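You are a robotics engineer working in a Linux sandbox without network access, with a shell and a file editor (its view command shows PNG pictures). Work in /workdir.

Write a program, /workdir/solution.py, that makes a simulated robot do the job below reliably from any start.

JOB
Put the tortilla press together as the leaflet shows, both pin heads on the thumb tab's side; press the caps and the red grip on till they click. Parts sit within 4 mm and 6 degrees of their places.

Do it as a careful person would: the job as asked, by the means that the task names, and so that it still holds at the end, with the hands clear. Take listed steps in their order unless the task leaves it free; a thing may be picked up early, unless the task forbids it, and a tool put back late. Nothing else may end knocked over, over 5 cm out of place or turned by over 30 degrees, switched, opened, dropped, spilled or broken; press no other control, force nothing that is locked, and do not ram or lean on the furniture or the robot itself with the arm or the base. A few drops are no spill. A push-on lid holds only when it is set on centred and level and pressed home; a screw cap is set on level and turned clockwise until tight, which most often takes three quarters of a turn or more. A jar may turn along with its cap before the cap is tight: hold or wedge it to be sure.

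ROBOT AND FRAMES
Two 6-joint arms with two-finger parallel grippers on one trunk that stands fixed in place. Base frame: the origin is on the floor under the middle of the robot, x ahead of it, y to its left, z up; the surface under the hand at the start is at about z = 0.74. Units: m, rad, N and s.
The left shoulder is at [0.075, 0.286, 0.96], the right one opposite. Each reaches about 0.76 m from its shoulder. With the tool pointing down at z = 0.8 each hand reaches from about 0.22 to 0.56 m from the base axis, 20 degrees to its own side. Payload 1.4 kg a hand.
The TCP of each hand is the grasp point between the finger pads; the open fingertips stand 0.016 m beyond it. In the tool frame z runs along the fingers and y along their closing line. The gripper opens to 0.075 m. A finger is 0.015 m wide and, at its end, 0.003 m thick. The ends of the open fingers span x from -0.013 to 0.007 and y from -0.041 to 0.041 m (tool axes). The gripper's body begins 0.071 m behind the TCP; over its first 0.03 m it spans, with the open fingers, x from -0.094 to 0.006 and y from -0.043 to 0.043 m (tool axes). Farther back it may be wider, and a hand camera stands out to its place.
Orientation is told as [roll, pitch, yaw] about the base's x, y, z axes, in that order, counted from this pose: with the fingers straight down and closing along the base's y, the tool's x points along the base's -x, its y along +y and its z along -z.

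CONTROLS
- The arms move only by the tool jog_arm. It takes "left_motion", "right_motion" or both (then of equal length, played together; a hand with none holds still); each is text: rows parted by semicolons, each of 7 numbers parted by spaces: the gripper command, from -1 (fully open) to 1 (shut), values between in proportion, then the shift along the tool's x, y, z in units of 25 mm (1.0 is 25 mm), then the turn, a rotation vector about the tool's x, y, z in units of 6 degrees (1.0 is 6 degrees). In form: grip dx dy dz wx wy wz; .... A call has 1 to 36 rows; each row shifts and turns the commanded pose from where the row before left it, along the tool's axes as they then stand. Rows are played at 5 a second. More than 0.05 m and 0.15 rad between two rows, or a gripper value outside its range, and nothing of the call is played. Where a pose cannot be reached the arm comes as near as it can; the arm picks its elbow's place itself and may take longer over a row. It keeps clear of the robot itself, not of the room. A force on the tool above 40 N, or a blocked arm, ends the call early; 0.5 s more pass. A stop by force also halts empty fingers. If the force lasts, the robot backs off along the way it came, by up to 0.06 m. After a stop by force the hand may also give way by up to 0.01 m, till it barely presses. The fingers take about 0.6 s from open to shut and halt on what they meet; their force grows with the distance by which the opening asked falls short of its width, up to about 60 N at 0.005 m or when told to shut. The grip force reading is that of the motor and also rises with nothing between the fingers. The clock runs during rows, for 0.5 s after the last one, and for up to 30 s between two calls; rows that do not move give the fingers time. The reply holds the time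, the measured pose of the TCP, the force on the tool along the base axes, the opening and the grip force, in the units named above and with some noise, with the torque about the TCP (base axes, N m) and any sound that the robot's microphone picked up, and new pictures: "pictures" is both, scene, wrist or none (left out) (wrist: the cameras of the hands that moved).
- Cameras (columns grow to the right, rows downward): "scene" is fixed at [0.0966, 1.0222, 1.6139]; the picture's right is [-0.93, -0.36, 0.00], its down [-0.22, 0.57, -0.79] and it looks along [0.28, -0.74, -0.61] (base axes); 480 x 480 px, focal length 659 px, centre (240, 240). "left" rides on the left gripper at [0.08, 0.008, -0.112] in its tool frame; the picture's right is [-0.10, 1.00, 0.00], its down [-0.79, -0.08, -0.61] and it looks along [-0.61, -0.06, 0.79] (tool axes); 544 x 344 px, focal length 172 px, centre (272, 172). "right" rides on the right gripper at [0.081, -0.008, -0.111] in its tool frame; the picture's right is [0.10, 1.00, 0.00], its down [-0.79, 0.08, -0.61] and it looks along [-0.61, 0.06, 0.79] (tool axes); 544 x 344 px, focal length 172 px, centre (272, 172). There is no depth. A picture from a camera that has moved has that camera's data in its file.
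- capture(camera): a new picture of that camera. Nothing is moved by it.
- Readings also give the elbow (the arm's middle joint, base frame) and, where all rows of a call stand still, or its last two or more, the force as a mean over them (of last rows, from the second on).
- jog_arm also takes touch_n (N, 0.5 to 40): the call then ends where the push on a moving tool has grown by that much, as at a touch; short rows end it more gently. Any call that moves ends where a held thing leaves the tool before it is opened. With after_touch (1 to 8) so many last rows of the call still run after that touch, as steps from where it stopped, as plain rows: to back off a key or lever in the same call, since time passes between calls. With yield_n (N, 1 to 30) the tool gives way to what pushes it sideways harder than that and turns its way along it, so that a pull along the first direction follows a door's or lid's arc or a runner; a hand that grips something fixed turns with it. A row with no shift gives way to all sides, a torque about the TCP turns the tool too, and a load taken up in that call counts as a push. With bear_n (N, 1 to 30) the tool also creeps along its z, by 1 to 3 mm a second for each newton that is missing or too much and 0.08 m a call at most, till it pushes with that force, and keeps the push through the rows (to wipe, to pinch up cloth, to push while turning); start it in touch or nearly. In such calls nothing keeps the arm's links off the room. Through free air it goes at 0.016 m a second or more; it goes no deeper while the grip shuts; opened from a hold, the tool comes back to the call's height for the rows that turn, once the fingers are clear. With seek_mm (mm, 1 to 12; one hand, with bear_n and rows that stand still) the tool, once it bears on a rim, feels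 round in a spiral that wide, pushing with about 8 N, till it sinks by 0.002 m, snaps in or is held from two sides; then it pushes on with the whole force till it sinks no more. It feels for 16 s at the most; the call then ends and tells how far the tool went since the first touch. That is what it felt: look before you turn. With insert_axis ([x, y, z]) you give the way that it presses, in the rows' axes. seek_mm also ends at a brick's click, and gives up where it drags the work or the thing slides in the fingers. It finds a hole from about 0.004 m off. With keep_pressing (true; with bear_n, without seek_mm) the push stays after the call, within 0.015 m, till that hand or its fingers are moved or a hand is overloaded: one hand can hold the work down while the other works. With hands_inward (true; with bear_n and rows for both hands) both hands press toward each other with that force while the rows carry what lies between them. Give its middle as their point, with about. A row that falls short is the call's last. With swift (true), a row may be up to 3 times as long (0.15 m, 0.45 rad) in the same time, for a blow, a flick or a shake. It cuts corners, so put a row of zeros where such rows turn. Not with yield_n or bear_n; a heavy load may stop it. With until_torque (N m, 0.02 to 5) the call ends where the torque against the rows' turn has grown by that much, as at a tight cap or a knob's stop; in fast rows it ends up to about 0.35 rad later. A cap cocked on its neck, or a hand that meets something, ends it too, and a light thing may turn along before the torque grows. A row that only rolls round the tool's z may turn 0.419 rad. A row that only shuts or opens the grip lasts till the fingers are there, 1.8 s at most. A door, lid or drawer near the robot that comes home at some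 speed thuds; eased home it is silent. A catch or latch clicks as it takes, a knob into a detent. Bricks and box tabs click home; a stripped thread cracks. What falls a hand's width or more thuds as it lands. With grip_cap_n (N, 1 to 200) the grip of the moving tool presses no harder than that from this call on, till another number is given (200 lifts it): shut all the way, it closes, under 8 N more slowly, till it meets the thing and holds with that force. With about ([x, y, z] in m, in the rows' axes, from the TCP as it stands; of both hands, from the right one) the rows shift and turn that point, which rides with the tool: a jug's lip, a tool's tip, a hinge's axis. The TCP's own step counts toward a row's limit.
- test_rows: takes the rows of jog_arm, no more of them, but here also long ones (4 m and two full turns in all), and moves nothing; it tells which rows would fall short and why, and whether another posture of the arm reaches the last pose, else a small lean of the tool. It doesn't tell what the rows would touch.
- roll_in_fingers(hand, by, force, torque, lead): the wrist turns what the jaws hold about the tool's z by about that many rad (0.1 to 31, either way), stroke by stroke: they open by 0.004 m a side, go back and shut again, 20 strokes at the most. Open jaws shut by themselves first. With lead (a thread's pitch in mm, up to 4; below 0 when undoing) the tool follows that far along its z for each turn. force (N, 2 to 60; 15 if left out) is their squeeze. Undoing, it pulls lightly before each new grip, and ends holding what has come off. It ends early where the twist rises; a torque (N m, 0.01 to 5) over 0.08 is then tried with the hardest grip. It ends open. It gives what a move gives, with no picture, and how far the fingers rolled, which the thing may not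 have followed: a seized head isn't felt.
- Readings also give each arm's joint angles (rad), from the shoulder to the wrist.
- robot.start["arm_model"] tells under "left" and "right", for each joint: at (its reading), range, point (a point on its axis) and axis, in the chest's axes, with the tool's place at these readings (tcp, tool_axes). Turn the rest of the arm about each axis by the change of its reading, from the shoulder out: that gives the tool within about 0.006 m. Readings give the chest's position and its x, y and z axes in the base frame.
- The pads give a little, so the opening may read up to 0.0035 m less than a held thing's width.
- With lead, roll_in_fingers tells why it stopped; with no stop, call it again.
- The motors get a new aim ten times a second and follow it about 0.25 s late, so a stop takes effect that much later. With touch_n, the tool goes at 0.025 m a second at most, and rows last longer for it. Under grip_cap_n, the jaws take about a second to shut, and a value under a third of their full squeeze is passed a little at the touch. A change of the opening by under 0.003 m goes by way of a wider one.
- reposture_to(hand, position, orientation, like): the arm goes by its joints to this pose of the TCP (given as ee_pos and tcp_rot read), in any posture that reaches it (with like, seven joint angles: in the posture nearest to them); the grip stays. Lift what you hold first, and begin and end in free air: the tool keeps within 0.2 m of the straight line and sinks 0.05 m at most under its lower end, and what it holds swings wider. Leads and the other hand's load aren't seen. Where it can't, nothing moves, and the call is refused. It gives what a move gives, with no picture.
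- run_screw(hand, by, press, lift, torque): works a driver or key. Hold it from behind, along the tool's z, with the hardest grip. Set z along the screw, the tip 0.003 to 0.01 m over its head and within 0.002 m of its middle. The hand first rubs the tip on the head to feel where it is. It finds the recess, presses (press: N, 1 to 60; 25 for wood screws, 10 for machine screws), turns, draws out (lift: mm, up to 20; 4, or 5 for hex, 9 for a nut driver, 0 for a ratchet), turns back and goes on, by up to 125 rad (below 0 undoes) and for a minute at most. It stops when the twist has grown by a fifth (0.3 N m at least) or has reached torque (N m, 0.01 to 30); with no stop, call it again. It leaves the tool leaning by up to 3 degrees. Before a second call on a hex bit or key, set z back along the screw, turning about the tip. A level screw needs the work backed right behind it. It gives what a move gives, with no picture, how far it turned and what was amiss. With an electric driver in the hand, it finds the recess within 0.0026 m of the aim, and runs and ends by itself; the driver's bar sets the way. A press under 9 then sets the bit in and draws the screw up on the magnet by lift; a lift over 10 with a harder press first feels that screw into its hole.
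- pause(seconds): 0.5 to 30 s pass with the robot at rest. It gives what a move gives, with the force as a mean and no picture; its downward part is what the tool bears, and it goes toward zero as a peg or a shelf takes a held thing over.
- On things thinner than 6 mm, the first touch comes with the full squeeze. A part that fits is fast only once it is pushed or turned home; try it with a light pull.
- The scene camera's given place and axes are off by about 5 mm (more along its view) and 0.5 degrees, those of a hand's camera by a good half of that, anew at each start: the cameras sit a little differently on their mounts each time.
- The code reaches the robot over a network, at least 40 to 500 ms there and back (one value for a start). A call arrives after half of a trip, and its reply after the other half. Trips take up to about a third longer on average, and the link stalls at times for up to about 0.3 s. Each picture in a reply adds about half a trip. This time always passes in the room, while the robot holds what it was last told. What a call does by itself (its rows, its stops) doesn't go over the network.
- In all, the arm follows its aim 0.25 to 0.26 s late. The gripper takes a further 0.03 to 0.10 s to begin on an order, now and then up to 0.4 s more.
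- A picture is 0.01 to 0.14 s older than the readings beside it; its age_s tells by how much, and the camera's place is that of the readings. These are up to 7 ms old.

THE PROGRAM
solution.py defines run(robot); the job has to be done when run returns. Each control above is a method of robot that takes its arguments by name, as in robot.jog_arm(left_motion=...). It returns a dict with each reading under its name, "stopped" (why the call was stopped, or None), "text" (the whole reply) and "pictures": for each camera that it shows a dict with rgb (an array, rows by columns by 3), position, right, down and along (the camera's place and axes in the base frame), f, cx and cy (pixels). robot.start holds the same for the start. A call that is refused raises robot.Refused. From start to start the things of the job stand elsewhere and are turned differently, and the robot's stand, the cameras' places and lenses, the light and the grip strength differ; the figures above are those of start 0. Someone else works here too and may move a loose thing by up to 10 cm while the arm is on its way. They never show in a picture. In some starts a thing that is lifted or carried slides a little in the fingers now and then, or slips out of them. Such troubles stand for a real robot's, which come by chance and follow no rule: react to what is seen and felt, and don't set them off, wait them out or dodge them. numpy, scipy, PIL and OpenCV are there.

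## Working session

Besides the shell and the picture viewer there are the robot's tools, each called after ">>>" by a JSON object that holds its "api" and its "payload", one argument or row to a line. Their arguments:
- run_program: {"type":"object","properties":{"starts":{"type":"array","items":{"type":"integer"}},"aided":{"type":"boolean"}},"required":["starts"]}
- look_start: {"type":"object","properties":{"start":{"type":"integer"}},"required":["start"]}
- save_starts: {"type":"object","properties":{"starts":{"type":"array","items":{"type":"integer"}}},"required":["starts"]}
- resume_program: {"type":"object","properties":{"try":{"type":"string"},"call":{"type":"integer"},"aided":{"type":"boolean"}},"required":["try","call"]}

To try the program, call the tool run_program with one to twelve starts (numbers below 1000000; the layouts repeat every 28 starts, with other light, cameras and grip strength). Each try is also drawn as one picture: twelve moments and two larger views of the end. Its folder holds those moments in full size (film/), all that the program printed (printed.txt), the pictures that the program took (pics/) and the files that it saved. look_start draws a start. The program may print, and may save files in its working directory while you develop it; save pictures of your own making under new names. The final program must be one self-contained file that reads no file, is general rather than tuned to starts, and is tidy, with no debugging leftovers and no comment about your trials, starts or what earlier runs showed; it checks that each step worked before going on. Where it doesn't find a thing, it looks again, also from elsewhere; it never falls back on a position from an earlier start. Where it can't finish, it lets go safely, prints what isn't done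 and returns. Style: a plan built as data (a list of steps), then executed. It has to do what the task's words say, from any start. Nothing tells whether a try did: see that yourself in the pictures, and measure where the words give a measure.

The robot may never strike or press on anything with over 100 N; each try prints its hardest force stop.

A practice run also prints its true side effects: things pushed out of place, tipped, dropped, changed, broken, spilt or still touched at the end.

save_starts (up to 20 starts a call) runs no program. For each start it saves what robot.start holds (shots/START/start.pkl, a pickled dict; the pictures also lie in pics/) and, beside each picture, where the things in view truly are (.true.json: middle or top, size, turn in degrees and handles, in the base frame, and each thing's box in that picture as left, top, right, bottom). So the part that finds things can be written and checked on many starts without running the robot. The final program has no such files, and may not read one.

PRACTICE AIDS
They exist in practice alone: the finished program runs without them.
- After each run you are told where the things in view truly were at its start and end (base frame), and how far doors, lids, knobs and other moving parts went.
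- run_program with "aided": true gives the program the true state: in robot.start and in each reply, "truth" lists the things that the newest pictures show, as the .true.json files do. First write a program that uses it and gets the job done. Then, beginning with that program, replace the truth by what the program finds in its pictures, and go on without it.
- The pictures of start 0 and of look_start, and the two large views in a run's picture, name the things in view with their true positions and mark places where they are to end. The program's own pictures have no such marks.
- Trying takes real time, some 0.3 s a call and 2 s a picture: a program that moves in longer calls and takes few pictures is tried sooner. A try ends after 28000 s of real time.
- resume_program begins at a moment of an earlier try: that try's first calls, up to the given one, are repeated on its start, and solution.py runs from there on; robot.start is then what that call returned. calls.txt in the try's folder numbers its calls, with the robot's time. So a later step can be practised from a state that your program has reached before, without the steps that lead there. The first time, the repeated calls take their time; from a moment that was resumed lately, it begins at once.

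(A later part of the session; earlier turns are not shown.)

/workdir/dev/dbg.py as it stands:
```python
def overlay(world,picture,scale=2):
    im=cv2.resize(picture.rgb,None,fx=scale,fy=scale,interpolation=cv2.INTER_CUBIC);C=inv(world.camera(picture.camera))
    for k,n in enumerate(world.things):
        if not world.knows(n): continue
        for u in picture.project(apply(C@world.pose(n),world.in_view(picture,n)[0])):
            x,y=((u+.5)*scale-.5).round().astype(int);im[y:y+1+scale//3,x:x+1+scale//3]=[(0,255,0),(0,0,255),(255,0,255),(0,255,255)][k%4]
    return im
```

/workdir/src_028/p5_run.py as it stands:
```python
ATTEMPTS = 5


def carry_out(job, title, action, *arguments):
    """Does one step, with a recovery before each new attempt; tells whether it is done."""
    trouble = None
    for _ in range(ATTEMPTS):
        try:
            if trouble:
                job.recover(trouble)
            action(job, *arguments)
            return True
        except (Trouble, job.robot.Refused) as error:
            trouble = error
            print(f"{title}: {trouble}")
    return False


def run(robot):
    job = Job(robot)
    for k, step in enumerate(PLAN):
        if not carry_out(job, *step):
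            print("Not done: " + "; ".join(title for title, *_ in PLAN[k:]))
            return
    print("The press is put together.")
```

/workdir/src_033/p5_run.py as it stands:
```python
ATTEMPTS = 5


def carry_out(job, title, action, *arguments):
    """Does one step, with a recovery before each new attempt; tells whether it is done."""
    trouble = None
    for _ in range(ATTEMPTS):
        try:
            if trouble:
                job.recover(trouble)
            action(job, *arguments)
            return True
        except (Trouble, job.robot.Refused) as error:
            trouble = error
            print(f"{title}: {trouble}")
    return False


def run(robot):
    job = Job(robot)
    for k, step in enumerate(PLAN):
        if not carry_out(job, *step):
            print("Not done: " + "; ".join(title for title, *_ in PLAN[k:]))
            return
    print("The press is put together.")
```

```bash
cd /workdir && cat src/p3_arm.py src/p5_run.py
```

```text
# ---------------------------------------------------------------- arms

class Arm:
    """One arm: its kinematics, its newest readings and the joint angles that it was last told."""

    JOINTS = [0, 1, 3, 4, 5, 6]
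    BACKLASH = np.array([2.5, 0.8, 0, 0, 1, 1]) * 0.001  # how far each link may trail its motor
    PLAY = np.array([4.5, 20, 12, 9.5, 11, 9.5]) * 0.001 + BACKLASH  # how far it trails its aim, with friction
    STIFFNESS = np.array([80, 80, 80, 16, 11, 10.0])  # N m per rad
    ELBOW = 2  # a nearly straight arm swings far from its readings unless this joint moves slowly

    def __init__(self, start, hand):
        model, chest = start["arm_model"][hand], np.array(start["chest position"])
        self.zero, limits, points, axes = (np.array(model[key])[self.JOINTS] for key in ("at", "range", "point", "axis"))
        self.hand, self.points, self.axes = hand, points + chest, axes / norm(axes)[:, None]
        self.low, self.high = limits[:, 0] + [0.1, 0.1, 0.5, 0.06, 0.1, 0.06], limits[:, 1] - 0.06
        self.tool = pose(model["tcp"] + chest, Rotation.from_matrix(np.transpose(model["tool_axes"])).as_matrix())
        self.motors, self.slack = self.zero, np.zeros(6)
        self.read(start)
        self.tool_in_camera = inv(Picture(hand, start["pictures"][hand]).given_pose) @ self.reading
        self.aim, self.aim_known, self.lead, self.grip = self.q.copy(), False, np.zeros(6), -1.0
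        self.weight, self.weight_point = 0.0, np.zeros(3)

    def read(self, reply):
        value = {key[len(self.hand) + 1:]: reply[key] for key in reply if key.startswith(self.hand + "_")}
        self.reading = shift(*value["ee_pos"]) @ tool_turn(*value["tcp_rot"])
        motors = np.array(value["joint angles"])[self.JOINTS]
        self.slack = (self.slack + self.motors - motors).clip(-self.BACKLASH, self.BACKLASH)
        self.motors, self.q, self.gap = motors, motors + self.slack, value["finger_gap"]

    def forward(self, q):
        """The tool's pose, and its twist (in its own axes) for a turn of each joint."""
        T, screws = np.eye(4), []
        for point, axis, R in zip(self.points, self.axes, turn(self.axes * (q - self.zero)[:, None])):
            direction = T[:3, :3] @ axis
            screws.append(np.r_[np.cross(apply(T, point), direction), direction])
            T = T @ pose(point - R @ point, R)
        T = T @ self.tool
        return T, adjoint(inv(T)) @ np.transpose(screws)

    def inverse(self, goal, q=None, offsets=0.0):
        """The joint readings for a pose, or None where it is out of reach. Offsets are what the readings lack."""
        q, weight = self.zero if q is None else q, np.array([1, 1, 1, 0.2, 0.2, 0.2])
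        low, high = np.minimum(self.low, self.q - 0.02), np.maximum(self.high, self.q + 0.02)
        for _ in range(40):
            T, J = self.forward(q + offsets)
            error, J = twist_of(inv(T) @ goal) * weight, J * weight[:, None]
            if norm(error) < 0.02 * MM:
                return q
            step = J.T @ np.linalg.solve(J @ J.T + 2e-5 * np.eye(6), error)
            q = np.clip(q + step * min(1, 0.4 / np.abs(step).max()), low, high)
        return None

    def stretch(self):
        """How far (mm) the aim leads the tool."""
        return norm(self.forward(self.aim)[0][:3, 3] - self.forward(self.q)[0][:3, 3]) / MM

    def give(self, force, point):
        """How far the aims must lead the joints for a force (in the room's axes) at a point of the tool."""
        T, J = self.forward(self.q)
        force = T[:3, :3].T @ force
        return J.T @ np.r_[force, np.cross(point, force)] / self.STIFFNESS

    def aims_along(self, path, push=0.0, share=1.0):
        """Aims that make the joints follow a path: where one turns back, its aim crosses the friction's play.

        They stay so near to the path that a hand that is held up presses with little more than `push` N.
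        """
        aims, first, borne = [], self.lead, self.give(self.weight * UP, self.weight_point)
        room = 1.8 * self.PLAY + 0.006 + push * norm(self.forward(self.q)[1][:3].T) / self.STIFFNESS + 0.4 * np.abs(borne)
        for before, q in zip([self.q, *path], path):
            self.lead = (self.lead + (q - before) / 0.0008).clip(-1, 1)
            aims.append(q + (self.aim - self.q + share * (self.lead - first) * self.PLAY).clip(borne - room, borne + room))
        return aims

    def in_short_steps(self, aims):
        """The aims, with more put between those that lie too far apart for one row."""
        short = []
        for a, b in zip([self.aim, *aims], aims):
            way = twist_of(inv(self.forward(a)[0]) @ self.forward(b)[0])
            pace = 0.01 + 0.4 * max(0, min(a[self.ELBOW], b[self.ELBOW]) - 35 * DEG) ** 2
            count = int(max(norm(way[:3]) / 0.042, norm(way[3:]) / 0.13, abs(b - a)[self.ELBOW] / pace)) + 1
            short += [a + (b - a) * (k + 1) / count for k in range(count)]
        return short

    def rows(self, aims):
        poses = [self.forward(q)[0] for q in (self.aim, *aims)]
        steps = [twist_of(inv(a) @ b) / np.repeat([25 * MM, 6 * DEG], 3) for a, b in zip(poses, poses[1:])]
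        return ";".join(" ".join("%.4f" % v for v in (self.grip, *step)) for step in steps)


# What a hand holds: the part, the fingers' gap, and the part's pose in the tool's frame when it was taken.
Hold = namedtuple("Hold", "name gap pose")


class Rig:
    """The robot and what it knows: moves to true poses, grips and looks."""

    SAFE_HEIGHT = TABLE + 0.14
    LEASH = 70  # mm; an aim that leads the tool by more may be drawn in by the robot without a word
    BEAM = np.array([0.163, 0.855])  # x and z of the front top edge of the beam that carries the shoulders

    def __init__(self, robot, things):
        self.robot, self.world, self.clicks = robot, World(things), 0
        self.arms = {hand: Arm(robot.start, hand) for hand in HANDS}
        self.held, self.mounts = {}, {hand: [] for hand in HANDS}
        self.take(robot.start)
        for hand in HANDS:
            self.world.trust_position(hand)
            self.calibrate(Picture(hand, robot.start["pictures"][hand]))

    def take(self, reply):
        for hand, arm in self.arms.items():
            arm.read(reply)
            self.moved(hand)
        self.listen(reply)
        return reply

    def listen(self, reply):
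        self.clicks += any("heard" in line and ("snap" in line or "click" in line) for line in reply["text"].splitlines())

    def moved(self, hand):
        arm = self.arms[hand]
        joint_map = arm.forward(arm.q)[1]
        self.world.hand_moved(hand, arm.reading @ twist(joint_map @ arm.slack), joint_map, arm.gap)

    # ---- seeing

    def calibrate(self, picture):
        mount = true_mount(picture, self.arms[picture.camera].gap)
        if mount is not None:
            nominal = nominal_mount(picture.camera)
            self.mounts[picture.camera].append(twist_of(inv(nominal) @ mount))
            self.world.mount[picture.camera] = nominal @ twist(np.median(self.mounts[picture.camera], 0))

    def picture(self, hand):
        reply = self.robot.capture(camera=hand)
        self.listen(reply)
        picture = Picture(hand, reply["pictures"][hand])
        self.arms[hand].reading = picture.given_pose @ self.arms[hand].tool_in_camera
        self.moved(hand)
        return picture

    def look(self, hands, *names):
        """Takes a picture with each of the hands; each of the things has to show in one of them, unless it is hidden."""
        missing = self.world.observe([self.picture(hand) for hand in hands], names)
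        if missing:
            raise NotSeen(missing[0])
        for hand, hold in self.held.items():
            slide = twist_of(self.world.pose(hold.name, hand) @ inv(hold.pose))
            if norm(slide[:3]) > 20 * MM or norm(slide[3:]) > 15 * DEG:
                raise Askew(hold.name)

    # ---- moving

    def joints_for(self, hand, goal, q=None):
        """The joint angles at which the hand is expected to be truly at a pose, or None."""
        arm, world = self.arms[hand], self.world
        offsets = world.x[world.frames[hand + " joints"].slot]
        here = arm.forward(arm.q + offsets)[0]
        rest = twist_of(inv(here) @ world.pose(hand)) * fading(here, goal)
        return arm.inverse(goal @ inv(twist(rest)), q, offsets)

    def can_stand(self, hand, goal, bend=55):
        """Whether the hand reaches a pose with its elbow bent by so many degrees and its camera clear of the beam."""
        camera, q = (goal @ self.world.mount[hand])[[0, 2], 3], self.joints_for(hand, goal)
        return norm((camera - self.BEAM).clip(0)) > 36 * MM and q is not None and q[Arm.ELBOW] > bend * DEG

    def reach(self, hand, goal, q=None):
        q = self.joints_for(hand, goal, q)
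        if q is None:
            raise Trouble(f"the {hand} hand does not reach there")
        return q

    def reposture(self, hand, goal):
        """A move by the joints through free air, after which the robot's aim is known exactly."""
        arm, q = self.arms[hand], self.reach(hand, goal)
        T = arm.forward(q)[0]
        orientation = Rotation.from_matrix((T @ inv(FINGERS_DOWN))[:3, :3]).as_euler("xyz")
        lead = ((q - arm.q) / 0.05).clip(-1, 1)
        self.take(self.robot.reposture_to(hand=hand, position=T[:3, 3].tolist(), orientation=orientation.tolist(),
                                          like=np.insert(q, 2, 0).tolist()))
        arm.aim, arm.lead, arm.aim_known = q, lead, True
        self.play(hand, [q] * 2)

    def play(self, hand, aims):
        """Sends aims to the robot as rows, and checks that they were played and that nothing was lost."""
        arm = self.arms[hand]
        aims = arm.in_short_steps(aims)
        for k in range(0, len(aims), 36):
            reply = self.take(self.robot.jog_arm(**{hand + "_motion": arm.rows(aims[k:k + 36])}, pictures="none"))
            arm.aim, cut_short = aims[k:k + 36][-1], reply["stopped"] or "out of reach" in reply["text"]
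            arm.aim_known &= not cut_short and arm.stretch() < self.LEASH
            if reply["stopped"]:
                for either in self.arms.values():
                    either.aim, either.lead, either.aim_known = either.motors, np.zeros(6), False
            elif cut_short:
                arm.aim = arm.q + arm.lead * arm.PLAY
            for holder, hold in self.held.items():
                if self.arms[holder].gap < hold.gap - 4 * MM:
                    raise Slipped(holder, hold.name)
            if "meet the other arm" in reply["text"]:
                raise Crowded(hand)
            if cut_short:
                raise Trouble(f"the {hand} hand was held back on its way")

    def ease(self, hand, aim, shares=(0.5, 0.85, 1, 1)):
        start = self.arms[hand].aim
        self.play(hand, [start + (aim - start) * share for share in shares])

    def line(self, hand, start, goal, q, step):
        """Joint angles along a straight way between two true poses, beginning near q."""
        way, path = twist_of(inv(start) @ goal), []
        count = int(max(norm(way[:3]) / (step * MM), norm(way[3:]) / min(0.09, 6 * step * MM))) + 1
        for k in range(count):
            q = self.reach(hand, between(start, goal, (k + 1) / count), q)
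            path.append(q)
        return path

    def glide(self, hand, goal, step=12, push=0.0):
        """A straight move to a true pose, by `step` mm a row."""
        arm = self.arms[hand]
        path = self.line(hand, self.world.pose(hand), goal, arm.q, step)
        self.play(hand, arm.aims_along(path + path[-1:], push))

    def above(self, hand, T):
        """The pose over this one at the safe height, drawn towards the shoulder where the arm would be too straight."""
        inward = (self.arms[hand].points[0] - T[:3, 3]) * [1, 1, 0]
        for rise in np.arange(self.SAFE_HEIGHT - T[2, 3], 0, -0.02):
            for way in np.arange(0, 0.6 * rise, 0.008):
                top = shift(*way * inward / norm(inward) + rise * UP) @ T
                if self.can_stand(hand, top, 50):
                    return top
        return T

    def rise(self, hand):
        """Lifts a hand to the safe height, where an aim that is in doubt is set anew."""
        self.glide(hand, self.above(hand, self.world.pose(hand)))
        if not self.arms[hand].aim_known:
            self.reposture(hand, self.world.pose(hand))

    def travel(self, hand, goal):
        """A long move: straight up, across by the joints, straight down."""
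        arm, here, step = self.arms[hand], self.world.pose(hand), 18 if hand in self.held else 26
        first, last = self.above(hand, here), self.above(hand, goal)
        path, end = self.line(hand, here, first, arm.q, step), self.reach(hand, last)
        start = path[-1]
        floor = min(arm.forward(q)[0][2, 3] for q in (start, end))
        count = int(max(norm(last[:3, 3] - first[:3, 3]) / (step * MM), np.abs(end - start).max() / 0.09)) + 1
        for k in range(1, count + 1):
            q = start + (end - start) * k / count
            T = arm.forward(q)[0]
            raised = arm.inverse(shift(z=max(0, floor - T[2, 3])) @ T, q)
            path.append(q if raised is None else raised)
        path += self.line(hand, last, goal, end, 15)
        self.play(hand, arm.aims_along(path + path[-1:]))

    def miss(self, hand, goal, point=(0, 0, 0)):
        """How far (mm) a point of the tool is from where it should be; a degree counts as 0.7 mm."""
        T = self.world.pose(hand)
        return norm(np.r_[apply(T, point) - apply(goal, point), 0.04 * turn_of(T[:3, :3] @ goal[:3, :3].T)]) / MM

    def trim(self, hand, goal, tolerance, point=(0, 0, 0), nudges=7):
        """Nudges the hand until it rests at a pose."""
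        arm = self.arms[hand]
        for k in range(nudges):
            if self.miss(hand, goal, point) < tolerance * (1 + 0.1 * k):
                break
            before = arm.q
            self.ease(hand, arm.aims_along([before + 0.9 * (self.reach(hand, goal, before) - before)], share=0.7)[0])
            arm.lead = arm.lead * np.where(np.abs(arm.q - before) < 0.0015, 0.8, 1)

    def steer(self, hand, goal, look, tolerance, point=(0, 0, 0), step=8, rounds=3):
        """Moves and looks in turn until the hand is seen at goal(); gives the miss that is left (mm)."""
        if self.miss(hand, goal()) > 6:
            self.glide(hand, goal(), step)
            look()
        for k in range(rounds):
            if self.miss(hand, goal(), point) < tolerance * (1 + 0.2 * k):
                break
            self.trim(hand, goal(), 0.8 * tolerance, point)
            look()
        if self.miss(hand, goal(), point) > 12:
            self.arms[hand].aim_known = False
            raise Trouble(f"the {hand} hand does not get where it is sent")
        return self.miss(hand, goal(), point)

    def way_on(self, hand, line, point):
        """How many mm a point of the tool is from the end of line(way)."""
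        a, b = apply(line(0), point), apply(line(1), point)
        return (apply(self.world.pose(hand), point) - a) @ (b - a) / MM ** 2

    def shove(self, hand, goal, force, point, bias=0.0):
        """Aims at a pose near by, past the joints' friction and with a force to spare."""
        arm = self.arms[hand]
        q = self.reach(hand, goal, arm.q)
        arm.lead = ((q - arm.q) / 0.002).clip(-1, 1)
        self.ease(hand, q + arm.lead * arm.PLAY + bias + arm.give(force, point), (0.3, 0.6, 0.85, 1, 1))

    def enter(self, hand, line, point, mouth, look):
        """Steers the hand along line(way) past a bore's mouth, which is met where `mouth` mm are left.

        On a rim it stops steering and pushes, so that the chamfer can lead. If that fails, it draws back
        and tries a spot beside it.
        """
        arm, axis = self.arms[hand], (line(0) - line(1))[:3, 3] / MM
        for spot in range(5):
            aside = shift(*turn(axis * 2.4 * (spot - 1)) @ UP * 0.8 * np.sqrt(spot) * MM)
            bias, stalls = np.zeros(6), 0
            if spot:
                self.glide(hand, aside @ line(mouth + 7), step=3)
                look()
            for k in range(24):
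                way = self.way_on(hand, line, point)
                if way < mouth - 4:
                    return
                on_rim = way < mouth + 2.5
                if stalls > 6:
                    break
                if on_rim and stalls > 2:
                    bias = 0.6 * bias
                elif k:
                    bias = (bias + 0.6 * (self.reach(hand, aside @ line(way), arm.q) - arm.q)).clip(-arm.PLAY, arm.PLAY)
                self.shove(hand, aside @ line(way - 2.5), 0.55 * stalls * axis, point, bias)
                if k % 2:
                    look()
                if way - self.way_on(hand, line, point) < 0.6:
                    stalls += 1
                elif not on_rim:
                    stalls = 0

    def feed(self, hand, line, point, end, look):
        """Pushes the hand along line(way) till `end` mm are left, harder and with a wiggle where it sticks."""
        axis, force, stalls = (line(0) - line(1))[:3, 3] / MM, 0.0, 0
        for k in range(60):
            way = self.way_on(hand, line, point)
            if way < end + 0.5 or stalls > (10 if way > end + 2.5 else 1):
                break
            step = min(8, way - end + 0.5)
            self.shove(hand, line(way - step), force * (axis + 0.5 * (stalls > 1) * turn(axis * 2.4 * stalls) @ UP), point)
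            if k % 2 or force > 3:
                look()
            if way - self.way_on(hand, line, point) < 0.25 * step:
                stalls, force = stalls + 1, min(force + 1.2, 7)
            else:
                stalls, force = 0, 0.7 * force
        look()

    def lean(self, hand, force, point):
        """Makes the hand push harder by a force (in the room's axes) at a point of the tool."""
        arm = self.arms[hand]
        self.ease(hand, arm.aim + arm.give(force, point), (0.25, 0.5, 0.75, 1, 1))

    def relax(self, *hands):
        """Takes all push off hands where they stand; two that push against each other yield by turns."""
        for share in (1 / 3, 1 / 2, 1) if len(hands) > 1 else (1,):
            for hand in hands:
                arm = self.arms[hand]
                self.ease(hand, arm.aim + share * (arm.q - arm.aim), (0.2, 0.4, 0.6, 0.8, 1, 1))
        for hand in hands:
            arm = self.arms[hand]
            arm.aim, arm.lead, arm.weight = arm.aim if arm.aim_known else arm.q, np.zeros(6), 0.0

    def open_to(self, hand, gap):
        """Sets the fingers' opening (mm); zero shuts them."""
        arm = self.arms[hand]
        arm.grip = 1 - 2 * gap / 75
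        self.play(hand, [arm.aim] * 4)


Step = namedtuple("Step", "name title action parts")
PLAN = [
    Step("survey", "find the parts", Job.survey, []),
    Step("base", "draw the base within reach", Job.draw_base, ["base"]),
    Step("lid", "lay the lid into the low fork", Job.seat, ["lid"]),
    Step("far pin", "push the far pin through from the thumb tab's side", Job.fit_pin, ["far pin", "lid"]),
    Step("far cap", "press the far cap on", Job.fit_cap, ["far cap", "far pin"]),
    Step("lever", "lay the lever into the tall fork", Job.seat, ["lever"]),
    Step("near pin", "push the near pin through from the thumb tab's side", Job.fit_pin, ["near pin", "lever"]),
    Step("near cap", "press the near cap on", Job.fit_cap, ["near cap", "near pin"]),
    Step("grip", "press the red grip on", Job.fit_grip, ["grip"]),
    Step("clear", "take the hands clear", Job.clear_hands, []),
]
ATTEMPTS = 8


def steps_left(job):
    return [step for step in PLAN if step.name not in job.done]


def run(robot):
    job, step, trouble, failures = Job(robot), PLAN[0], None, Counter()
    while steps_left(job) and failures[step.name] < ATTEMPTS:
        try:
            if trouble:
                job.recover(trouble, start_anew=failures[step.name] % 3 == 0)
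            step, trouble = steps_left(job)[0], None
            step.action(job, *step.parts)
            job.done.add(step.name)
        except (Trouble, robot.Refused) as error:
            trouble = error
            failures[step.name] += 1
            print(f"{step.title}: {trouble}")
    if not steps_left(job):
        print("The press is put together.")
        return
    print("Not done: " + "; ".join(step.title for step in steps_left(job)))
    try:
        job.give_up(trouble)
    except (Trouble, robot.Refused) as error:
        print(f"The hands are not clear: {error}")
```

```bash
cd /workdir && cat dev/build.py dev/fault.py dev/hook.py
```

```text
"""build.py [final] | [last [resume.pkl|- [fault]]]"""
import sys,glob
a=sys.argv[1:];s=''.join(open(p).read() for p in sorted(glob.glob('/workdir/src/p[1-5]_*.py')))
if a!=['final']:
    s+='\nLAST,RESUME,FAULT=%s,%r,%r\n'%(a[0] if a else 99,a[1] if a[1:] and a[1]!='-' else None,a[2] if a[2:] else None)+open('/workdir/dev/hook.py').read()
open('/workdir/solution.py','w').write(s)
_pick=_Job.pick;DROPPED=set();frng=np.random.default_rng(int(time.time()*1e3)%2**31)
def pick(self,name,grasp):
    hand=grasp.hand;had=self.holder(name)==hand
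    _pick(self,name,grasp)
    if not had and (name,hand) not in DROPPED and frng.random()<float(FAULT):
        DROPPED.add((name,hand));up=frng.uniform(-15,35)
        self.glide(hand,mm(z=up)@self.world.pose(hand));print('FAULT drop',name,hand,'%.0f'%(60+up))
        self.open_to(hand,self.arms[hand].gap/MM+7);self.open_to(hand,0)
_Job.pick=pick


import pickle,os,json,sys,time,traceback
np.set_printoptions(linewidth=220,suppress=True,precision=1)
exec(open('/workdir/dev/dbg.py').read())
LOG=open('dev.txt','w',buffering=1)
def say(*a): print(*a,file=LOG)
def show(T): return '%s %s'%(T[:3,3]*1000,np.degrees(Rotation.from_matrix(T[:3,:3]).as_euler('xyz')))
ATTEMPTS=6;T_END=time.time()+3300
CUR=[None];QUIET=[0];START=[None];JOB=[None];SAVE_OV=True
class Counted:
    def __init__(s,robot,n=0): s.r=robot;s.start=robot.start;s.Refused=robot.Refused;s.n=n;s.truth=None
    def __getattr__(s,k):
        def f(**kw):
            if time.time()>T_END: raise SystemExit('time')
            s.n+=1;o=getattr(s.r,k)(**kw);s.last=o
            if k=='capture': s.truth=o.get('truth')
            extra=[l for l in o['text'].split('\n') if l and not l.startswith(('time_s','left_','right_','chest','left joints','right joints'))]
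            if k!='capture' and (extra or not QUIET[0]):
                hs=[h for h in HANDS if h+'_motion' in kw or kw.get('hand')==h]
                say(s.n,k[:4],*['%s p%s gap %.1f F%s'%(h[0],np.array(o[h+'_ee_pos'])*1000,o[h+'_finger_gap']*1000,o[h+'_ft_force']) for h in hs],*extra)
            if k=='capture' and 'heard' in o['text']: say(s.n,'capture',o['text'])
            return o
        return f
def logged(self,pictures,r,T0,tag):
    C=[twist_of(inv(T)@self.pose(p.camera)) for T,p in zip(T0,pictures)]
    def rel(n):
        f=self.frames[n]
        if n in PLACES and self.knows('base') and norm(self.pose(n,'base')[:3,3]-PLACES[n][:3,3])<0.1:
            A=inv(PLACES[n])@self.pose(n,'base')
            if n in KNUCKLES: A=inv(KNUCKLES[n].hole)@A@KNUCKLES[n].hole
            else: p=pose(WAYS[THINGS[n]].point);A=inv(p)@A@p
            return '~'+show(A)+(' H'+show(self.pose(n,f.parent)) if f.parent in HANDS else '')
        return ('H' if f.parent in HANDS else '')+show(self.pose(n,f.parent))
    say('  ',CUR[0].n,tag,*['%s%.1f/%.1f'%(p.camera[0],norm(c[:3])*1000,norm(c[3:])/DEG) for p,c in zip(pictures,C)],' | '.join('%s %s %s'%(n,'/'.join(('%.2f'%self.usual.get((p.camera,n),0) if (p,n) in KEYS else '-') for p in pictures) if tag=='look' else q,rel(n)) for n,q in r.items()),'x%d'%NFIT[0])
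    if CUR[0].truth and self.knows('base'):
        TN={'base':'press base','pin':'brass pin','cap':'pin cap','grip':'lever grip'};C={'base':(0.7,0,35.6),'pin':(0,43.3,0),'cap':(0,7.5,0),'grip':(0,34.5,0)};out=[]
        for n in dict.fromkeys(['base',*r]):
            k=THINGS[n]
            if k in TN and self.knows(n):
                e=apply(self.pose(n),np.array(C[k])*MM);c=[t for t in CUR[0].truth if t['name']==TN[k]]
                if c: t=min(c,key=lambda t:norm(e-t['centre']));out.append('%s %s%s'%(n,(e-t['centre'])*1000,' yaw %.1f'%(np.degrees(heading(self.pose(n)))-90-t['yaw']) if k=='base' else ''))
        say('       E',*out)
    rec('look',CUR[0].n,[p.camera for p in pictures],{n:self.pose(n) for n in [*HANDS,*self.things] if n in HANDS or self.knows(n)})
    for picture in pictures*SAVE_OV: os.makedirs('ov',exist_ok=True);cv2.imwrite('ov/%04d_%s.jpg'%(CUR[0].n,picture.camera),overlay(self,picture)[:,:,::-1],[1,85])
_observe=World.observe
NFIT=[0];_fit=World.fit
KEYS=set()
def fit(self,*a): NFIT[0]+=1;r=_fit(self,*a);KEYS.update(r);return r
World.fit=fit
RECF=open('rec.pkl','wb')
def rec(*a): pickle.dump(a,RECF);RECF.flush()
_play=Rig.play
def play(self,hand,aims):
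    a=self.arms[hand];q0,a0=a.q.copy(),a.aim.copy()
    try: return _play(self,hand,aims)
    finally: rec('play',CUR[0].n,hand,a0,q0,np.array(aims),a.q.copy(),a.reading,a.gap)
Rig.play=play
TIME=[0.]
def observe(self,pictures,wanted):
    NFIT[0]=0;KEYS.clear();t=time.process_time();T0=[self.pose(p.camera) for p in pictures];r=_observe(self,pictures,wanted);TIME[0]+=time.process_time()-t;logged(self,pictures,{n:0 for n in wanted},T0,'look');return r
World.observe=observe
_find=World.find
def find(self,picture,name,*a,**k):
    T0=[self.pose(picture.camera)];r=_find(self,picture,name,*a,**k);logged(self,[picture],{name:r},T0,'find');return r
World.find=find
_trim=Rig.trim
def trim(self,hand,goal,tolerance,point=(0,0,0),**k):
    QUIET[0]=1;n=CUR[0].n;m=self.miss(hand,goal,point)
    try: _trim(self,hand,goal,tolerance,point,**k)
    finally: QUIET[0]=0
    say('   trim %d calls %.1f -> %.1f'%(CUR[0].n-n,m,self.miss(hand,goal,point)),CUR[0].last.get(hand+'_ft_force'))
Rig.trim=trim
def traced(cls,name):
    f=getattr(cls,name)
    def g(self,*a,**k):
        say('>',name,*[x for x in a if isinstance(x,(str,int,float))]);r=f(self,*a,**k)
        if r is not None and name in('steer','feed'): say("<",name,round(float(r),1))
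        return r
    setattr(cls,name,g)
for n in 'enter_fork line_up grasp release withdraw enter feed drag press_on push_pin hand_over recover steer put_back search'.split(): traced(Job,n)
def save(g,tag):
    w=g.world
    d=dict(n=g.robot.n,frames={k:{a:b for a,b in f.__dict__.items() if a not in('shape','slot')} for k,f in w.frames.items()},x=w.x,P=w.P,mount=w.mount,seen=w.last_seen,usual=w.usual,arms={h:a.__dict__ for h,a in g.arms.items()},
           job={k:v if k!='held' else {h:tuple(x) for h,x in v.items()} for k,v in g.__dict__.items() if k not in('robot','world','arms')},start=START[0])
    pickle.dump(d,open('state_%s.pkl'%tag,'wb'));say('== saved',tag,'call',g.robot.n)
def begin(robot,resume=None):
    if not resume:
        START[0]=robot.start;CUR[0]=Counted(robot);return Job(CUR[0])
    d=pickle.load(open(resume,'rb'));c=CUR[0]=Counted(robot,d['n']);now=robot.start;c.start=START[0]=d['start'];g=Job(c);w=g.world
    d['arms']={h:{**a,'motors':a.get('motors',a['q'])} for h,a in d['arms'].items()}
    for k,v in d['frames'].items(): w.frames[k].__dict__.update(v)
    w.x,w.P,w.mount=d['x'],d['P'],d['mount'];g.__dict__.update(d['job']);g.held={h:Hold(*x) for h,x in g.held.items()}
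    for h in HANDS: g.arms[h].__dict__.update(d['arms'][h])
    w.last_seen=d['seen'];w.usual=d['usual']
    if 'left_ee_pos' in now: g.take(now)
    else:
        for h in HANDS: g.moved(h)
    return g
_print=print
def print(*a,**k):
    _print(*a,**k)
    if not k: _print('!!',CUR[0].n,*a,file=LOG)
_Job,_run=Job,run
def wrapped(k,step):
    def action(job,*a):
        say('=====',k,step.title);n=job.robot.n;step.action(job,*a)
        job.done.add(step.name);job.play('left',[job.arms['left'].aim]);save(job,k+1);_print('%d:%d/%.0fs'%(k,job.robot.n-n,time.time()-T0),end=' ')
    return step._replace(action=action)
PLAN=[wrapped(k,s) for k,s in enumerate(PLAN)][:LAST]
def run(robot):
    global Job,T0
    T0=time.time();job=begin(robot,RESUME);Job=lambda r:job
    if os.path.exists('/workdir/dev/fault.py') and FAULT: exec(open('/workdir/dev/fault.py').read(),globals())
    try: _run(robot)
    except SystemExit: _print('dev time limit')
    except Exception: say(traceback.format_exc());raise
```

```bash
cd /workdir && cat src/p1_shapes.py; cat dev/mock.py dev/off.py dev/load.py
```

```text
"""Puts the tortilla press together as its leaflet shows.

Every part has an edge model. A Kalman filter fits these models to the pictures and so keeps the
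poses of the parts and the true poses of the hands. The job is a list of steps (PLAN); each step
steers by the pictures, checks its result and tries again where it has to.
"""
from collections import Counter, namedtuple
from itertools import product

import cv2
import numpy as np
from scipy.spatial import ConvexHull
from scipy.spatial.transform import Rotation

MM = 0.001
DEG = np.pi / 180
TABLE = 0.74
UP = np.array([0.0, 0.0, 1.0])
HANDS = ("left", "right")
SIDE = {"left": 1, "right": -1}


class Trouble(Exception):
    """A step did not work as it should."""


class NotSeen(Trouble):
    def __init__(self, name):
        super().__init__(f"the {name} does not show where it was")
        self.name = name


class Slipped(Trouble):
    def __init__(self, hand, name):
        super().__init__(f"the {name} has slipped out of the {hand} hand")
        self.hand, self.name = hand, name


class Askew(Trouble):
    def __init__(self, name):
        super().__init__(f"the {name} has slid in the fingers")


class Stuck(Trouble):
    def __init__(self, name, way):
        super().__init__(f"the {name} sticks {way:.0f} mm before its place")
        self.name, self.way = name, way


class Crowded(Trouble):
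    def __init__(self, hand):
        super().__init__(f"the other arm is in the {hand} arm's way")
        self.hand = hand


# ---------------------------------------------------------------- poses

def turn(vector):
    return Rotation.from_rotvec(vector).as_matrix()


def turn_of(R):
    return Rotation.from_matrix(R).as_rotvec()


def pose(p=(0, 0, 0), R=np.eye(3)):
    T = np.eye(4)
    T[:3, :3], T[:3, 3] = R, p
    return T


def shift(x=0.0, y=0.0, z=0.0):
    return pose((x, y, z))


def spin(x=0.0, y=0.0, z=0.0):
    return pose(R=turn([x, y, z]))


def twist(v):
    return pose(v[:3], turn(v[3:]))


def twist_of(T):
    return np.r_[T[:3, 3], turn_of(T[:3, :3])]


def inv(T):
    return pose(-T[:3, :3].T @ T[:3, 3], T[:3, :3].T)


def apply(T, points):
    return np.asarray(points) @ T[:3, :3].T + T[:3, 3]


def adjoint(T):
    A = np.zeros((6, 6))
    A[:3, :3] = A[3:, 3:] = T[:3, :3]
    A[:3, 3:] = np.cross(T[:3, 3], T[:3, :3].T).T
    return A


def between(A, B, t):
    return A @ twist(t * twist_of(inv(A) @ B))


def heading(T):
    return np.arctan2(T[1, 0], T[0, 0])


def norm(v):
    return np.linalg.norm(v, axis=-1)


FINGERS_DOWN = spin(y=np.pi)


def tool_turn(roll, pitch, yaw):
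    return spin(z=yaw) @ spin(y=pitch) @ spin(x=roll) @ FINGERS_DOWN


def mm(x=0.0, y=0.0, z=0.0):
    return shift(x * MM, y * MM, z * MM)


def degrees(x=0.0, y=0.0, z=0.0):
    return spin(x * DEG, y * DEG, z * DEG)


def tool_at(x, y, z, roll=0.0, pitch=0.0, yaw=0.0):
    """A pose of the tool, in mm and degrees."""
    return mm(x, y, z) @ tool_turn(roll * DEG, pitch * DEG, yaw * DEG)


def levelled(T):
    return shift(*T[:3, 3]) @ spin(z=heading(T))


# ---------------------------------------------------------------- shapes (in mm)

def circle(radius, n, centre=(0, 0)):
    a = np.arange(n) * 2 * np.pi / n
    return np.c_[np.cos(a), np.sin(a)] * radius + centre


def oblong(u0, u1, v0, v1, rounding=0):
    """A rectangle whose corners, counted from (u1, v1) anticlockwise, may be rounded."""
    outline = []
    corners = ((u1, v1, 1, 1), (u0, v1, -1, 1), (u0, v0, -1, -1), (u1, v0, 1, -1))
    for k, ((u, v, su, sv), r) in enumerate(zip(corners, np.broadcast_to(rounding, 4))):
        a = (k + np.linspace(0, 1, 5 if r else 1)) * np.pi / 2
        outline.append(np.c_[u + r * (np.cos(a) - su), v + r * (np.sin(a) - sv)])
    return np.vstack(outline)


def lift_out(axis, outline, level):
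    order = {"x": [2, 0, 1], "y": [0, 2, 1], "z": [0, 1, 2]}[axis]
    return np.c_[outline, np.full(len(outline), float(level))][:, order]


def prism(axis, outline, low, high, yaw=0, sharp=(True, True)):
    """A convex outline drawn out along an axis: its edges and its bounding planes.

    An edge is (start, end, normal of one face, normal of the other, whether it shows as a crease).
    """
    outline = np.asarray(outline, float)
    R = turn([0, 0, yaw * DEG])
    run = np.roll(outline, -1, 0) - outline
    N = lift_out(axis, np.c_[run[:, 1], -run[:, 0]] / norm(run)[:, None], 0) @ R.T
    along = lift_out(axis, [[0, 0]], 1)[0] @ R.T
    A, B = (lift_out(axis, outline, level) @ R.T * MM for level in (low, high))
    edges = []
    for i in range(len(outline)):
        edges += [(A[i - 1], A[i], N[i - 1], -along, sharp[0]), (B[i - 1], B[i], N[i - 1], along, sharp[1]),
                  (A[i], B[i], N[i - 1], N[i], N[i - 1] @ N[i] < 0.8)]
    return edges, [np.r_[np.c_[N, (N * A).sum(1)], [[*along, high * MM], [*-along, -low * MM]]]]


def mouth(radius, centre, y, facing):
    """The rim of a bore along y."""
    P = lift_out("y", circle(radius, 16, centre), y) * MM
    normal = np.array([0.0, facing, 0.0])
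    return [(P[i - 1], P[i], normal, normal, True) for i in range(16)], []


def hidden_by(solids, eye, points):
    rays, hidden = points - eye, np.zeros(len(points), bool)
    for s in solids:
        rate = rays @ s[:, :3].T
        t = (s[:, 3] - 0.2 * MM - s[:, :3] @ eye) / np.where(np.abs(rate) < 1e-12, 1e-12, rate)
        hidden |= np.where(rate < 0, t, 0).max(1).clip(0) < np.where(rate >= 0, t, 1).min(1).clip(max=1)
    return hidden


class Shape:
    """Points along the edges of a thing, its solids, the match that proves it, and where its colour must show."""

    def __init__(self, pieces, step, sure, colour=None, probes=()):
        a, b, n1, n2, crease = map(np.array, zip(*[e for edges, _ in pieces for e in edges]))
        self.solids = [s for _, solids in pieces for s in solids]
        length = norm(b - a)
        count = np.maximum(1, np.round(length / (step * MM))).astype(int)
        i = np.repeat(np.arange(len(a)), count)
        t = np.concatenate([(np.arange(c) + 0.5) / c for c in count])
        self.points, self.spans = a[i] + (b - a)[i] * t[:, None], ((b - a) / count[:, None])[i]
        self.n1, self.n2, self.crease = n1[i], n2[i], crease[i]
        self.sure, self.colour, self.probes = sure, colour, np.array(probes, float) * MM
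        self.middle, self.length = self.points.mean(0), np.ptp(self.points, axis=0).max()

    def edges_facing(self, eye):
        view = eye - self.points
        view /= norm(view)[:, None]
        f1, f2 = (view * self.n1).sum(1), (view * self.n2).sum(1)
        return np.flatnonzero(((f1 > 0) != (f2 > 0)) | (self.crease & (f1 > 0.08) & (f2 > 0.08)))


# The base's frame lies on the table under the plate's middle; x runs to the lid's hinge, y to the caps.
EAR_IN, EAR_OUT = 21.2, 30.7
HINGE, PIVOT = (97.6, 30.0), (-97.1, 56.4)


def base_shape():
    pieces = [prism("z", circle(80, 96), 10.6, 19.5), prism("z", oblong(-113.1, 114.5, -EAR_OUT, EAR_OUT), 8.4, 16.3),
              prism("z", oblong(110.8, 114.5, -EAR_IN, EAR_IN), 16.3, 27.3)]
    for low, high in ((-EAR_OUT, -EAR_IN), (EAR_IN, EAR_OUT)):
        for x0, x1, top, hole in ((-113.1, -81.2, 71.2, PIVOT), (82, 114.5, 44.7, HINGE)):
            pieces += [prism("y", oblong(x0, x1, 16.3, top, [6.6, 6.6, 0, 0]), low, high),
                       mouth(4.5, hole, low, -1), mouth(4.5, hole, high, 1)]
    return Shape(pieces, 2, 0.6)


def lid_shape():
    knuckle = np.r_[oblong(77, 108.8, 0, 21.4, 5.5)[:9], [(72.5, 7), (72.5, 0.6)], oblong(77, 108.8, 0, 21.4, 5.5)[15:]]
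    pieces = [prism("z", circle(80, 96), 0.6, 7.3), prism("y", knuckle, -20.3, 20.3),
              prism("y", [(77, 7.3), (77, 15.5), (41.8, 24.7), (-64.2, 24.7), (-74.2, 7.3)], -7.3, 7.3),
              prism("z", oblong(79, 99.8, -11, 11, [6, 0, 0, 6]), 2.5, 7.3, yaw=-125)]
    pieces += [prism("z", oblong(12, 72.5, -1.5, 1.5), 7.3, 8.5, yaw=a, sharp=(False, False))
               for a in (-135, -90, -45, 45, 90, 135)]
    return Shape(pieces + [mouth(4.4, (97.2, 9.9), s * 20.3, s) for s in (-1, 1)], 2, 0.58)


def lever_shape():
    pieces = [prism("y", oblong(-12, 12, -11, 11, 5.5), -20.3, 20.3), prism("x", oblong(-7.5, 7.5, -10.1, 5.2), 12, 140.2),
              prism("x", circle(5.4, 24, (0, -1.2)), 140.2, 194.4)]
    return Shape(pieces + [mouth(4.3, (0, 0), s * 20.3, s) for s in (-1, 1)], 1.5, 0.63)


# The small parts lie along y: a pin from its head, a cap and the grip from their open ends.
SHAPES = {
    "base": base_shape(), "lid": lid_shape(), "lever": lever_shape(),
    "pin": Shape([prism("y", circle(8.9, 24), 0, 12), prism("y", circle(3.9, 16), 12, 85.6, sharp=(True, False))],
                 1, 0.5, "brass", [(x, y, 0) for x in (-6, 6) for y in (3, 9)] + [(0, y, 0) for y in range(17, 85, 11)]),
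    "cap": Shape([prism("y", circle(8.8, 24), 0, 15, sharp=(False, False))],
                 1, 0.76, "black", [(x, y, 0) for x in (-4, 4) for y in (4, 12)]),
    "grip": Shape([prism("y", circle(10.8, 24), 0, 67, sharp=(True, False)), mouth(6.3, (0, 0), 0, -1)],
                  1, 0.65, "red", [(x, y, 0) for x in (-5, 5) for y in (6, 25, 45, 62)]),
}

# A finger in the tool's frame, as (x, distance from its inner face, z).
FINGER_BACK = [(5, 3.9, 14), (5, 4.7, 10), (5, 6.6, 0), (5, 8.6, -10), (5, 12.7, -20), (5, 17, -30), (5, 21, -40), (5, 24.5, -50)]
FINGER_FRONT = [(-3, 0, 14), (-8.5, 0, 8), (-14, 0, 2), (-18.5, 0, -4.6), (-27, 0, -17.6), (-35, 0, -29.7)]


def finger_points(points, side, gap):
    return np.array(points, float) * [MM, side * MM, MM] + [0, side * gap / 2, 0]


def hand_solids(gap):
    """Convex solids that cover the gripper, with a little to spare."""
    tip = [(7, -3.5, 17), (-5, -3.5, 16), (7, 5, 17), (-5, 5, 16)]
    knee = [(8, -3.5, -10), (-24, -3.5, -10), (8, 10, -10), (-24, 4, -10)]
    root = [(8, -3.5, -72), (-62, -3.5, -72), (8, 33, -72), (8, 28, -52), (-62, 8, -72)]
    hulls = [finger_points(part, side, gap) for side in (-1, 1) for part in (tip + knee, knee + root)]
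    for x0, x1, y, z0, z1 in ((-94, 8, 44, -105, -64), (-76, -12, 32, -200, -105)):
        hulls.append(np.array([(x, s * y, z) for x in (x0, x1) for s in (-1, 1) for z in (z0, z1)]) * MM)
    return [ConvexHull(points).equations * [1, 1, 1, -1] for points in hulls]
"""offline smoke test: perfect robot, vision believes its own predictions. mock.py [start] [fault rate] [seed]"""
import sys,pickle,json,glob,time,traceback
exec(''.join(open(p).read() for p in sorted(glob.glob('/workdir/src/p[1-5]_*.py'))))
sys.path.insert(0,'/workdir/dev');from geo import true_pose
S=int(sys.argv[1]) if sys.argv[1:] else 0;RATE=float(sys.argv[2]) if sys.argv[2:] else 0;rng=np.random.default_rng(int(sys.argv[3]) if sys.argv[3:] else 0)
start=pickle.load(open('/workdir/shots/%d/start.pkl'%S,'rb'))
truth=json.load(open(sorted(glob.glob('/workdir/shots/%d/pics/*scene.true.json'%S))[0]))['things']
JOB=[None]
class Mock:
    class Refused(Exception): pass
    def __init__(s):
        s.start=start;s.arms={h:Arm(start,h) for h in HANDS};s.q={h:a.q for h,a in s.arms.items()};s.cmd={h:a.forward(a.q)[0] for h,a in s.arms.items()};s.gap={h:.075 for h in HANDS};s.n=0;s.leans=0
        s.cam={h:inv(a.tool_in_camera) for h,a in s.arms.items()};s.width={h:0 for h in HANDS}
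    def reply(s,text=''):
        s.n+=1;o={'stopped':None,'text':text}
        if s.n>6000: raise SystemExit('endless')
        for h,a in s.arms.items():
            T=a.forward(s.q[h])[0];o[h+'_ee_pos']=T[:3,3];o[h+'_tcp_rot']=Rotation.from_matrix((T@inv(FINGERS_DOWN))[:3,:3]).as_euler('xyz');o[h+'_joint angles']=np.insert(s.q[h],2,0);o[h+'_finger_gap']=s.gap[h];o[h+'_ft_force']=[0,0,0];o[h+'_torque']=[0,0,0]
        return o
    def jog_arm(s,pictures=None,**kw):
        text=''
        for k,v in kw.items():
            if not k.endswith('_motion'): continue
            h=k[:-7];a=s.arms[h];rows=np.array([r.split() for r in v.split(';')],float);assert 1<=len(rows)<=36
            f=sys._getframe();names=[]
            while f: names.append(f.f_code.co_name);f=f.f_back
            for r in rows:
                assert norm(r[1:4])*.025<=.05 and norm(r[4:])*6*DEG<=.15 and abs(r[0])<=1,r
                s.cmd[h]=s.cmd[h]@twist(r[1:]*np.repeat([25*MM,6*DEG],3))
            j=JOB[0].arms[h];a.q=s.q[h];a.low,a.high=j.low-0.3,j.high+0.05
            q=a.inverse(s.cmd[h],s.q[h])
            if q is None:
                q=a.inverse(s.cmd[h],j.aim)
            if q is None: text+='out of reach';s.cmd[h]=a.forward(s.q[h])[0]
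            elif 'lean' not in names:
                borne=j.give(j.weight*UP,j.weight_point);q=q-borne;s.q[h]=np.clip(s.q[h],q-a.PLAY,q+a.PLAY)
            if 'lean' in names and 'press_on' in names:
                s.leans+=1
                if s.leans%7==0: text+='heard: snap'
            asked=(1-rows[-1][0])/2*.075
            if 'grasp' in names and asked<.001:
                f=sys._getframe()
                while f.f_code.co_name!='grasp': f=f.f_back
                s.width[h]=f.f_locals['grasp'].width*MM
            if asked>s.width[h] or rng.random()<RATE/3 and 'grasp' not in names: s.width[h]=0
            s.gap[h]=max(asked,s.width[h])
            if rng.random()<RATE/6: o=s.reply(text);o['stopped']='blocked';s.cmd={h:a.forward(s.q[h])[0] for h,a in s.arms.items()};return o
        return s.reply(text)
    def reposture_to(s,hand,position,orientation,like):
        s.q[hand]=np.delete(like,2);s.cmd[hand]=s.arms[hand].forward(s.q[hand])[0];return s.reply()
    def pause(s,seconds): return s.reply()
    def capture(s,camera):
        s.n+=1;d=dict(start['pictures'][camera])
        if camera!='scene':
            T=s.arms[camera].forward(s.q[camera])[0]@s.cam[camera];d.update(position=T[:3,3],right=T[:3,0],down=T[:3,1],along=T[:3,2])
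        return {'text':'','pictures':{camera:d}}
TN={'base':'press base','lid':'press lid','lever':'press lever','pin':'brass pin','cap':'pin cap','grip':'lever grip'}
def find(w,picture,name,*a,**k):
    t=[t for t in truth if t['name']==TN[THINGS[name]]][-1 if name.startswith('near') else 0];T=true_pose(t);T=T[1] if isinstance(T,tuple) else T
    w.put(name,T,ON_BOARD);return True
World.find=find;World.fit=lambda w,*a:{};World.confirm=lambda *a:False
World.observe=lambda w,pictures,wanted:[n for n in wanted if rng.random()<RATE/3]
_release=Job.release
def release(j,name,T,spread,parent=None): _release(j,name,j.on_base(PLACES[name]) if name in KNUCKLES and parent else T,spread,parent)
Job.release=release
Rig.calibrate=lambda *a:None
_init=Job.__init__
def init(j,r): JOB[0]=j;_init(j,r)
Job.__init__=init
m=Mock();t=time.time();run(m);print(m.n,'calls %.0f s'%(time.time()-t))
import sys,pickle,json,time,glob,os; sys.path.insert(0,'/workdir/dev')
from mont import mont
exec(''.join(open('/workdir/'+p).read() for p in sorted(glob.glob('src/p[1-4]_*.py',root_dir='/workdir')))+open('/workdir/dev/dbg.py').read())
from geo import true_pose
np.set_printoptions(linewidth=200,suppress=True,precision=2)
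def tp(x,y,z,r,p,w): return shift(x,y,z)@tool_turn(r*DEG,p*DEG,w*DEG)
def depth_in(solids, points): return np.max([(s[:, 3] - points @ s[:, :3].T).min(1) for s in solids], 0)
exec(open('/workdir/dev/off.py').read())
from PIL import Image
def load_pic(run,name):
    j=json.load(open('/workdir/runs/%s/pics/%s.json'%(run,name)));j['rgb']=np.array(Image.open('/workdir/runs/%s/pics/%s.png'%(run,name)).convert('RGB'))
    return Picture(name.split('_')[1],j)
class Fake:
    def __init__(s,start): s.start=start
def load_job(run,k):
    d=pickle.load(open('/workdir/runs/%s/state_%s.pkl'%(run,k),'rb'));g=Job(Fake(d['start']));w=g.world
    for k,v in d['frames'].items(): w.frames[k].__dict__.update(v)
    w.x,w.P,w.mount=d['x'],d['P'],d['mount'];g.__dict__.update(d['job']);g.held={h:Hold(*x) for h,x in g.held.items()}
    for h in HANDS: g.arms[h].__dict__.update(d['arms'][h])
    w.last_seen=d['seen'];w.usual=d['usual']
    for h in HANDS: g.moved(h)
    return g
def show(T): return '%s %s'%(np.round(T[:3,3]*1000,1),np.round(np.degrees(Rotation.from_matrix(T[:3,:3]).as_euler('xyz')),1))
```

```bash
cd /workdir && cp -r src src_047 && cat dev/sub.py && grep -n '!!\|=====\|find\|search' runs/047_start2821/dev.txt | cut -c1-220 | sed -n 1,60p; ls runs/047_start2821 runs/047_start2821/pics | head -40
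```

```text
def sub(p,*pairs):
    p='/workdir/'+p;s=open(p).read()
    for a,b in pairs:
        assert s.count(a)==1,(p,a,s.count(a));s=s.replace(a,b)
    open(p,'w').write(s)
1:===== 0 find the parts
6:   5 find l3.8/0.8 base True [509.1  45.7 740. ] [ 0.  -0.  14.8] x6
7:   5 find l1.1/0.3 lid True [503.6 356.2 755.6] [-0.  -0.1 10.8] x11
8:   5 find l0.1/0.0 lever True [440.1 216.  767. ] [-0.  -0.  10.6] x16
9:   6 find r0.8/0.0 far pin True [ 502.8 -258.3  756.7] [-0.   0.   0.5] x22
10:   6 find r0.8/0.0 near pin True [ 448.5 -254.9  756.7] [-0.  -0.   0.4] x25
11:   6 find r0.0/0.0 far cap True [ 558.8 -170.7  757. ] [-0.   0.  -0.4] x30
12:   6 find r0.1/0.0 near cap True [ 560.2 -231.   757. ] [0. 0. 6.] x35
13:   6 find r0.1/0.0 grip True [ 612.2 -240.2  759. ] [ 0.   0.  -0.2] x40
16:===== 1 draw the base within reach
49:===== 2 lay the lid into the low fork
111:===== 3 push the far pin through from the thumb tab's side
212:===== 4 press the far cap on
234:!! 227 FAULT drop far cap right 89
237:!! 229 press the far cap on: the far cap has slipped out of the right hand
245:===== 4 press the far cap on
248:> search far cap
250:   236 find r0.0/0.0 far cap True [ 586.5 -174.7  752.1] [  0.3  -0.  -26.7] x8
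381:===== 5 lay the lever into the tall fork
400:!! 363 FAULT drop lever left 66
403:!! 365 lay the lever into the tall fork: the lever has slipped out of the left hand
411:===== 5 lay the lever into the tall fork
417:> search lever
419:   375 find l0.3/0.0 lever True [447.7 211.8 759.1] [-1.4  2.7 20.9] x8
435:!! 387 lay the lever into the tall fork: the lever does not show where it was
441:===== 5 lay the lever into the tall fork
444:> search lever
457:!! 399 lay the lever into the tall fork: the lever does not show where it was
463:===== 5 lay the lever into the tall fork
466:> search lever
489:!! 427 lay the lever into the tall fork: the lever does not show where it was
495:===== 5 lay the lever into the tall fork
538:!! 484 lay the lever into the tall fork: the lever's hole is not in line with the fork's
544:===== 5 lay the lever into the tall fork
580:!! 519 lay the lever into the tall fork: the lever's hole is not in line with the fork's
581:!! 519 Not done: lay the lever into the tall fork; push the near pin through from the thumb tab's side; press the near cap on; press the red grip on; take the hands clear
runs/047_start2821:
calls.txt
dev.txt
film
film.png
ov
pics
printed.txt
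rec.pkl
solution.py
state_1.pkl
state_2.pkl
state_3.pkl
state_4.pkl
state_5.pkl

runs/047_start2821/pics:
000_left.json
000_left.png
000_right.json
000_right.png
000_scene.json
000_scene.png
005_left.json
005_left.png
006_right.json
006_right.png
016_left.json
016_left.png
018_left.json
018_left.png
020_left.json
020_left.png
024_left.json
024_left.png
034_left.json
034_left.png
039_left.json
039_left.png
041_left.json
```

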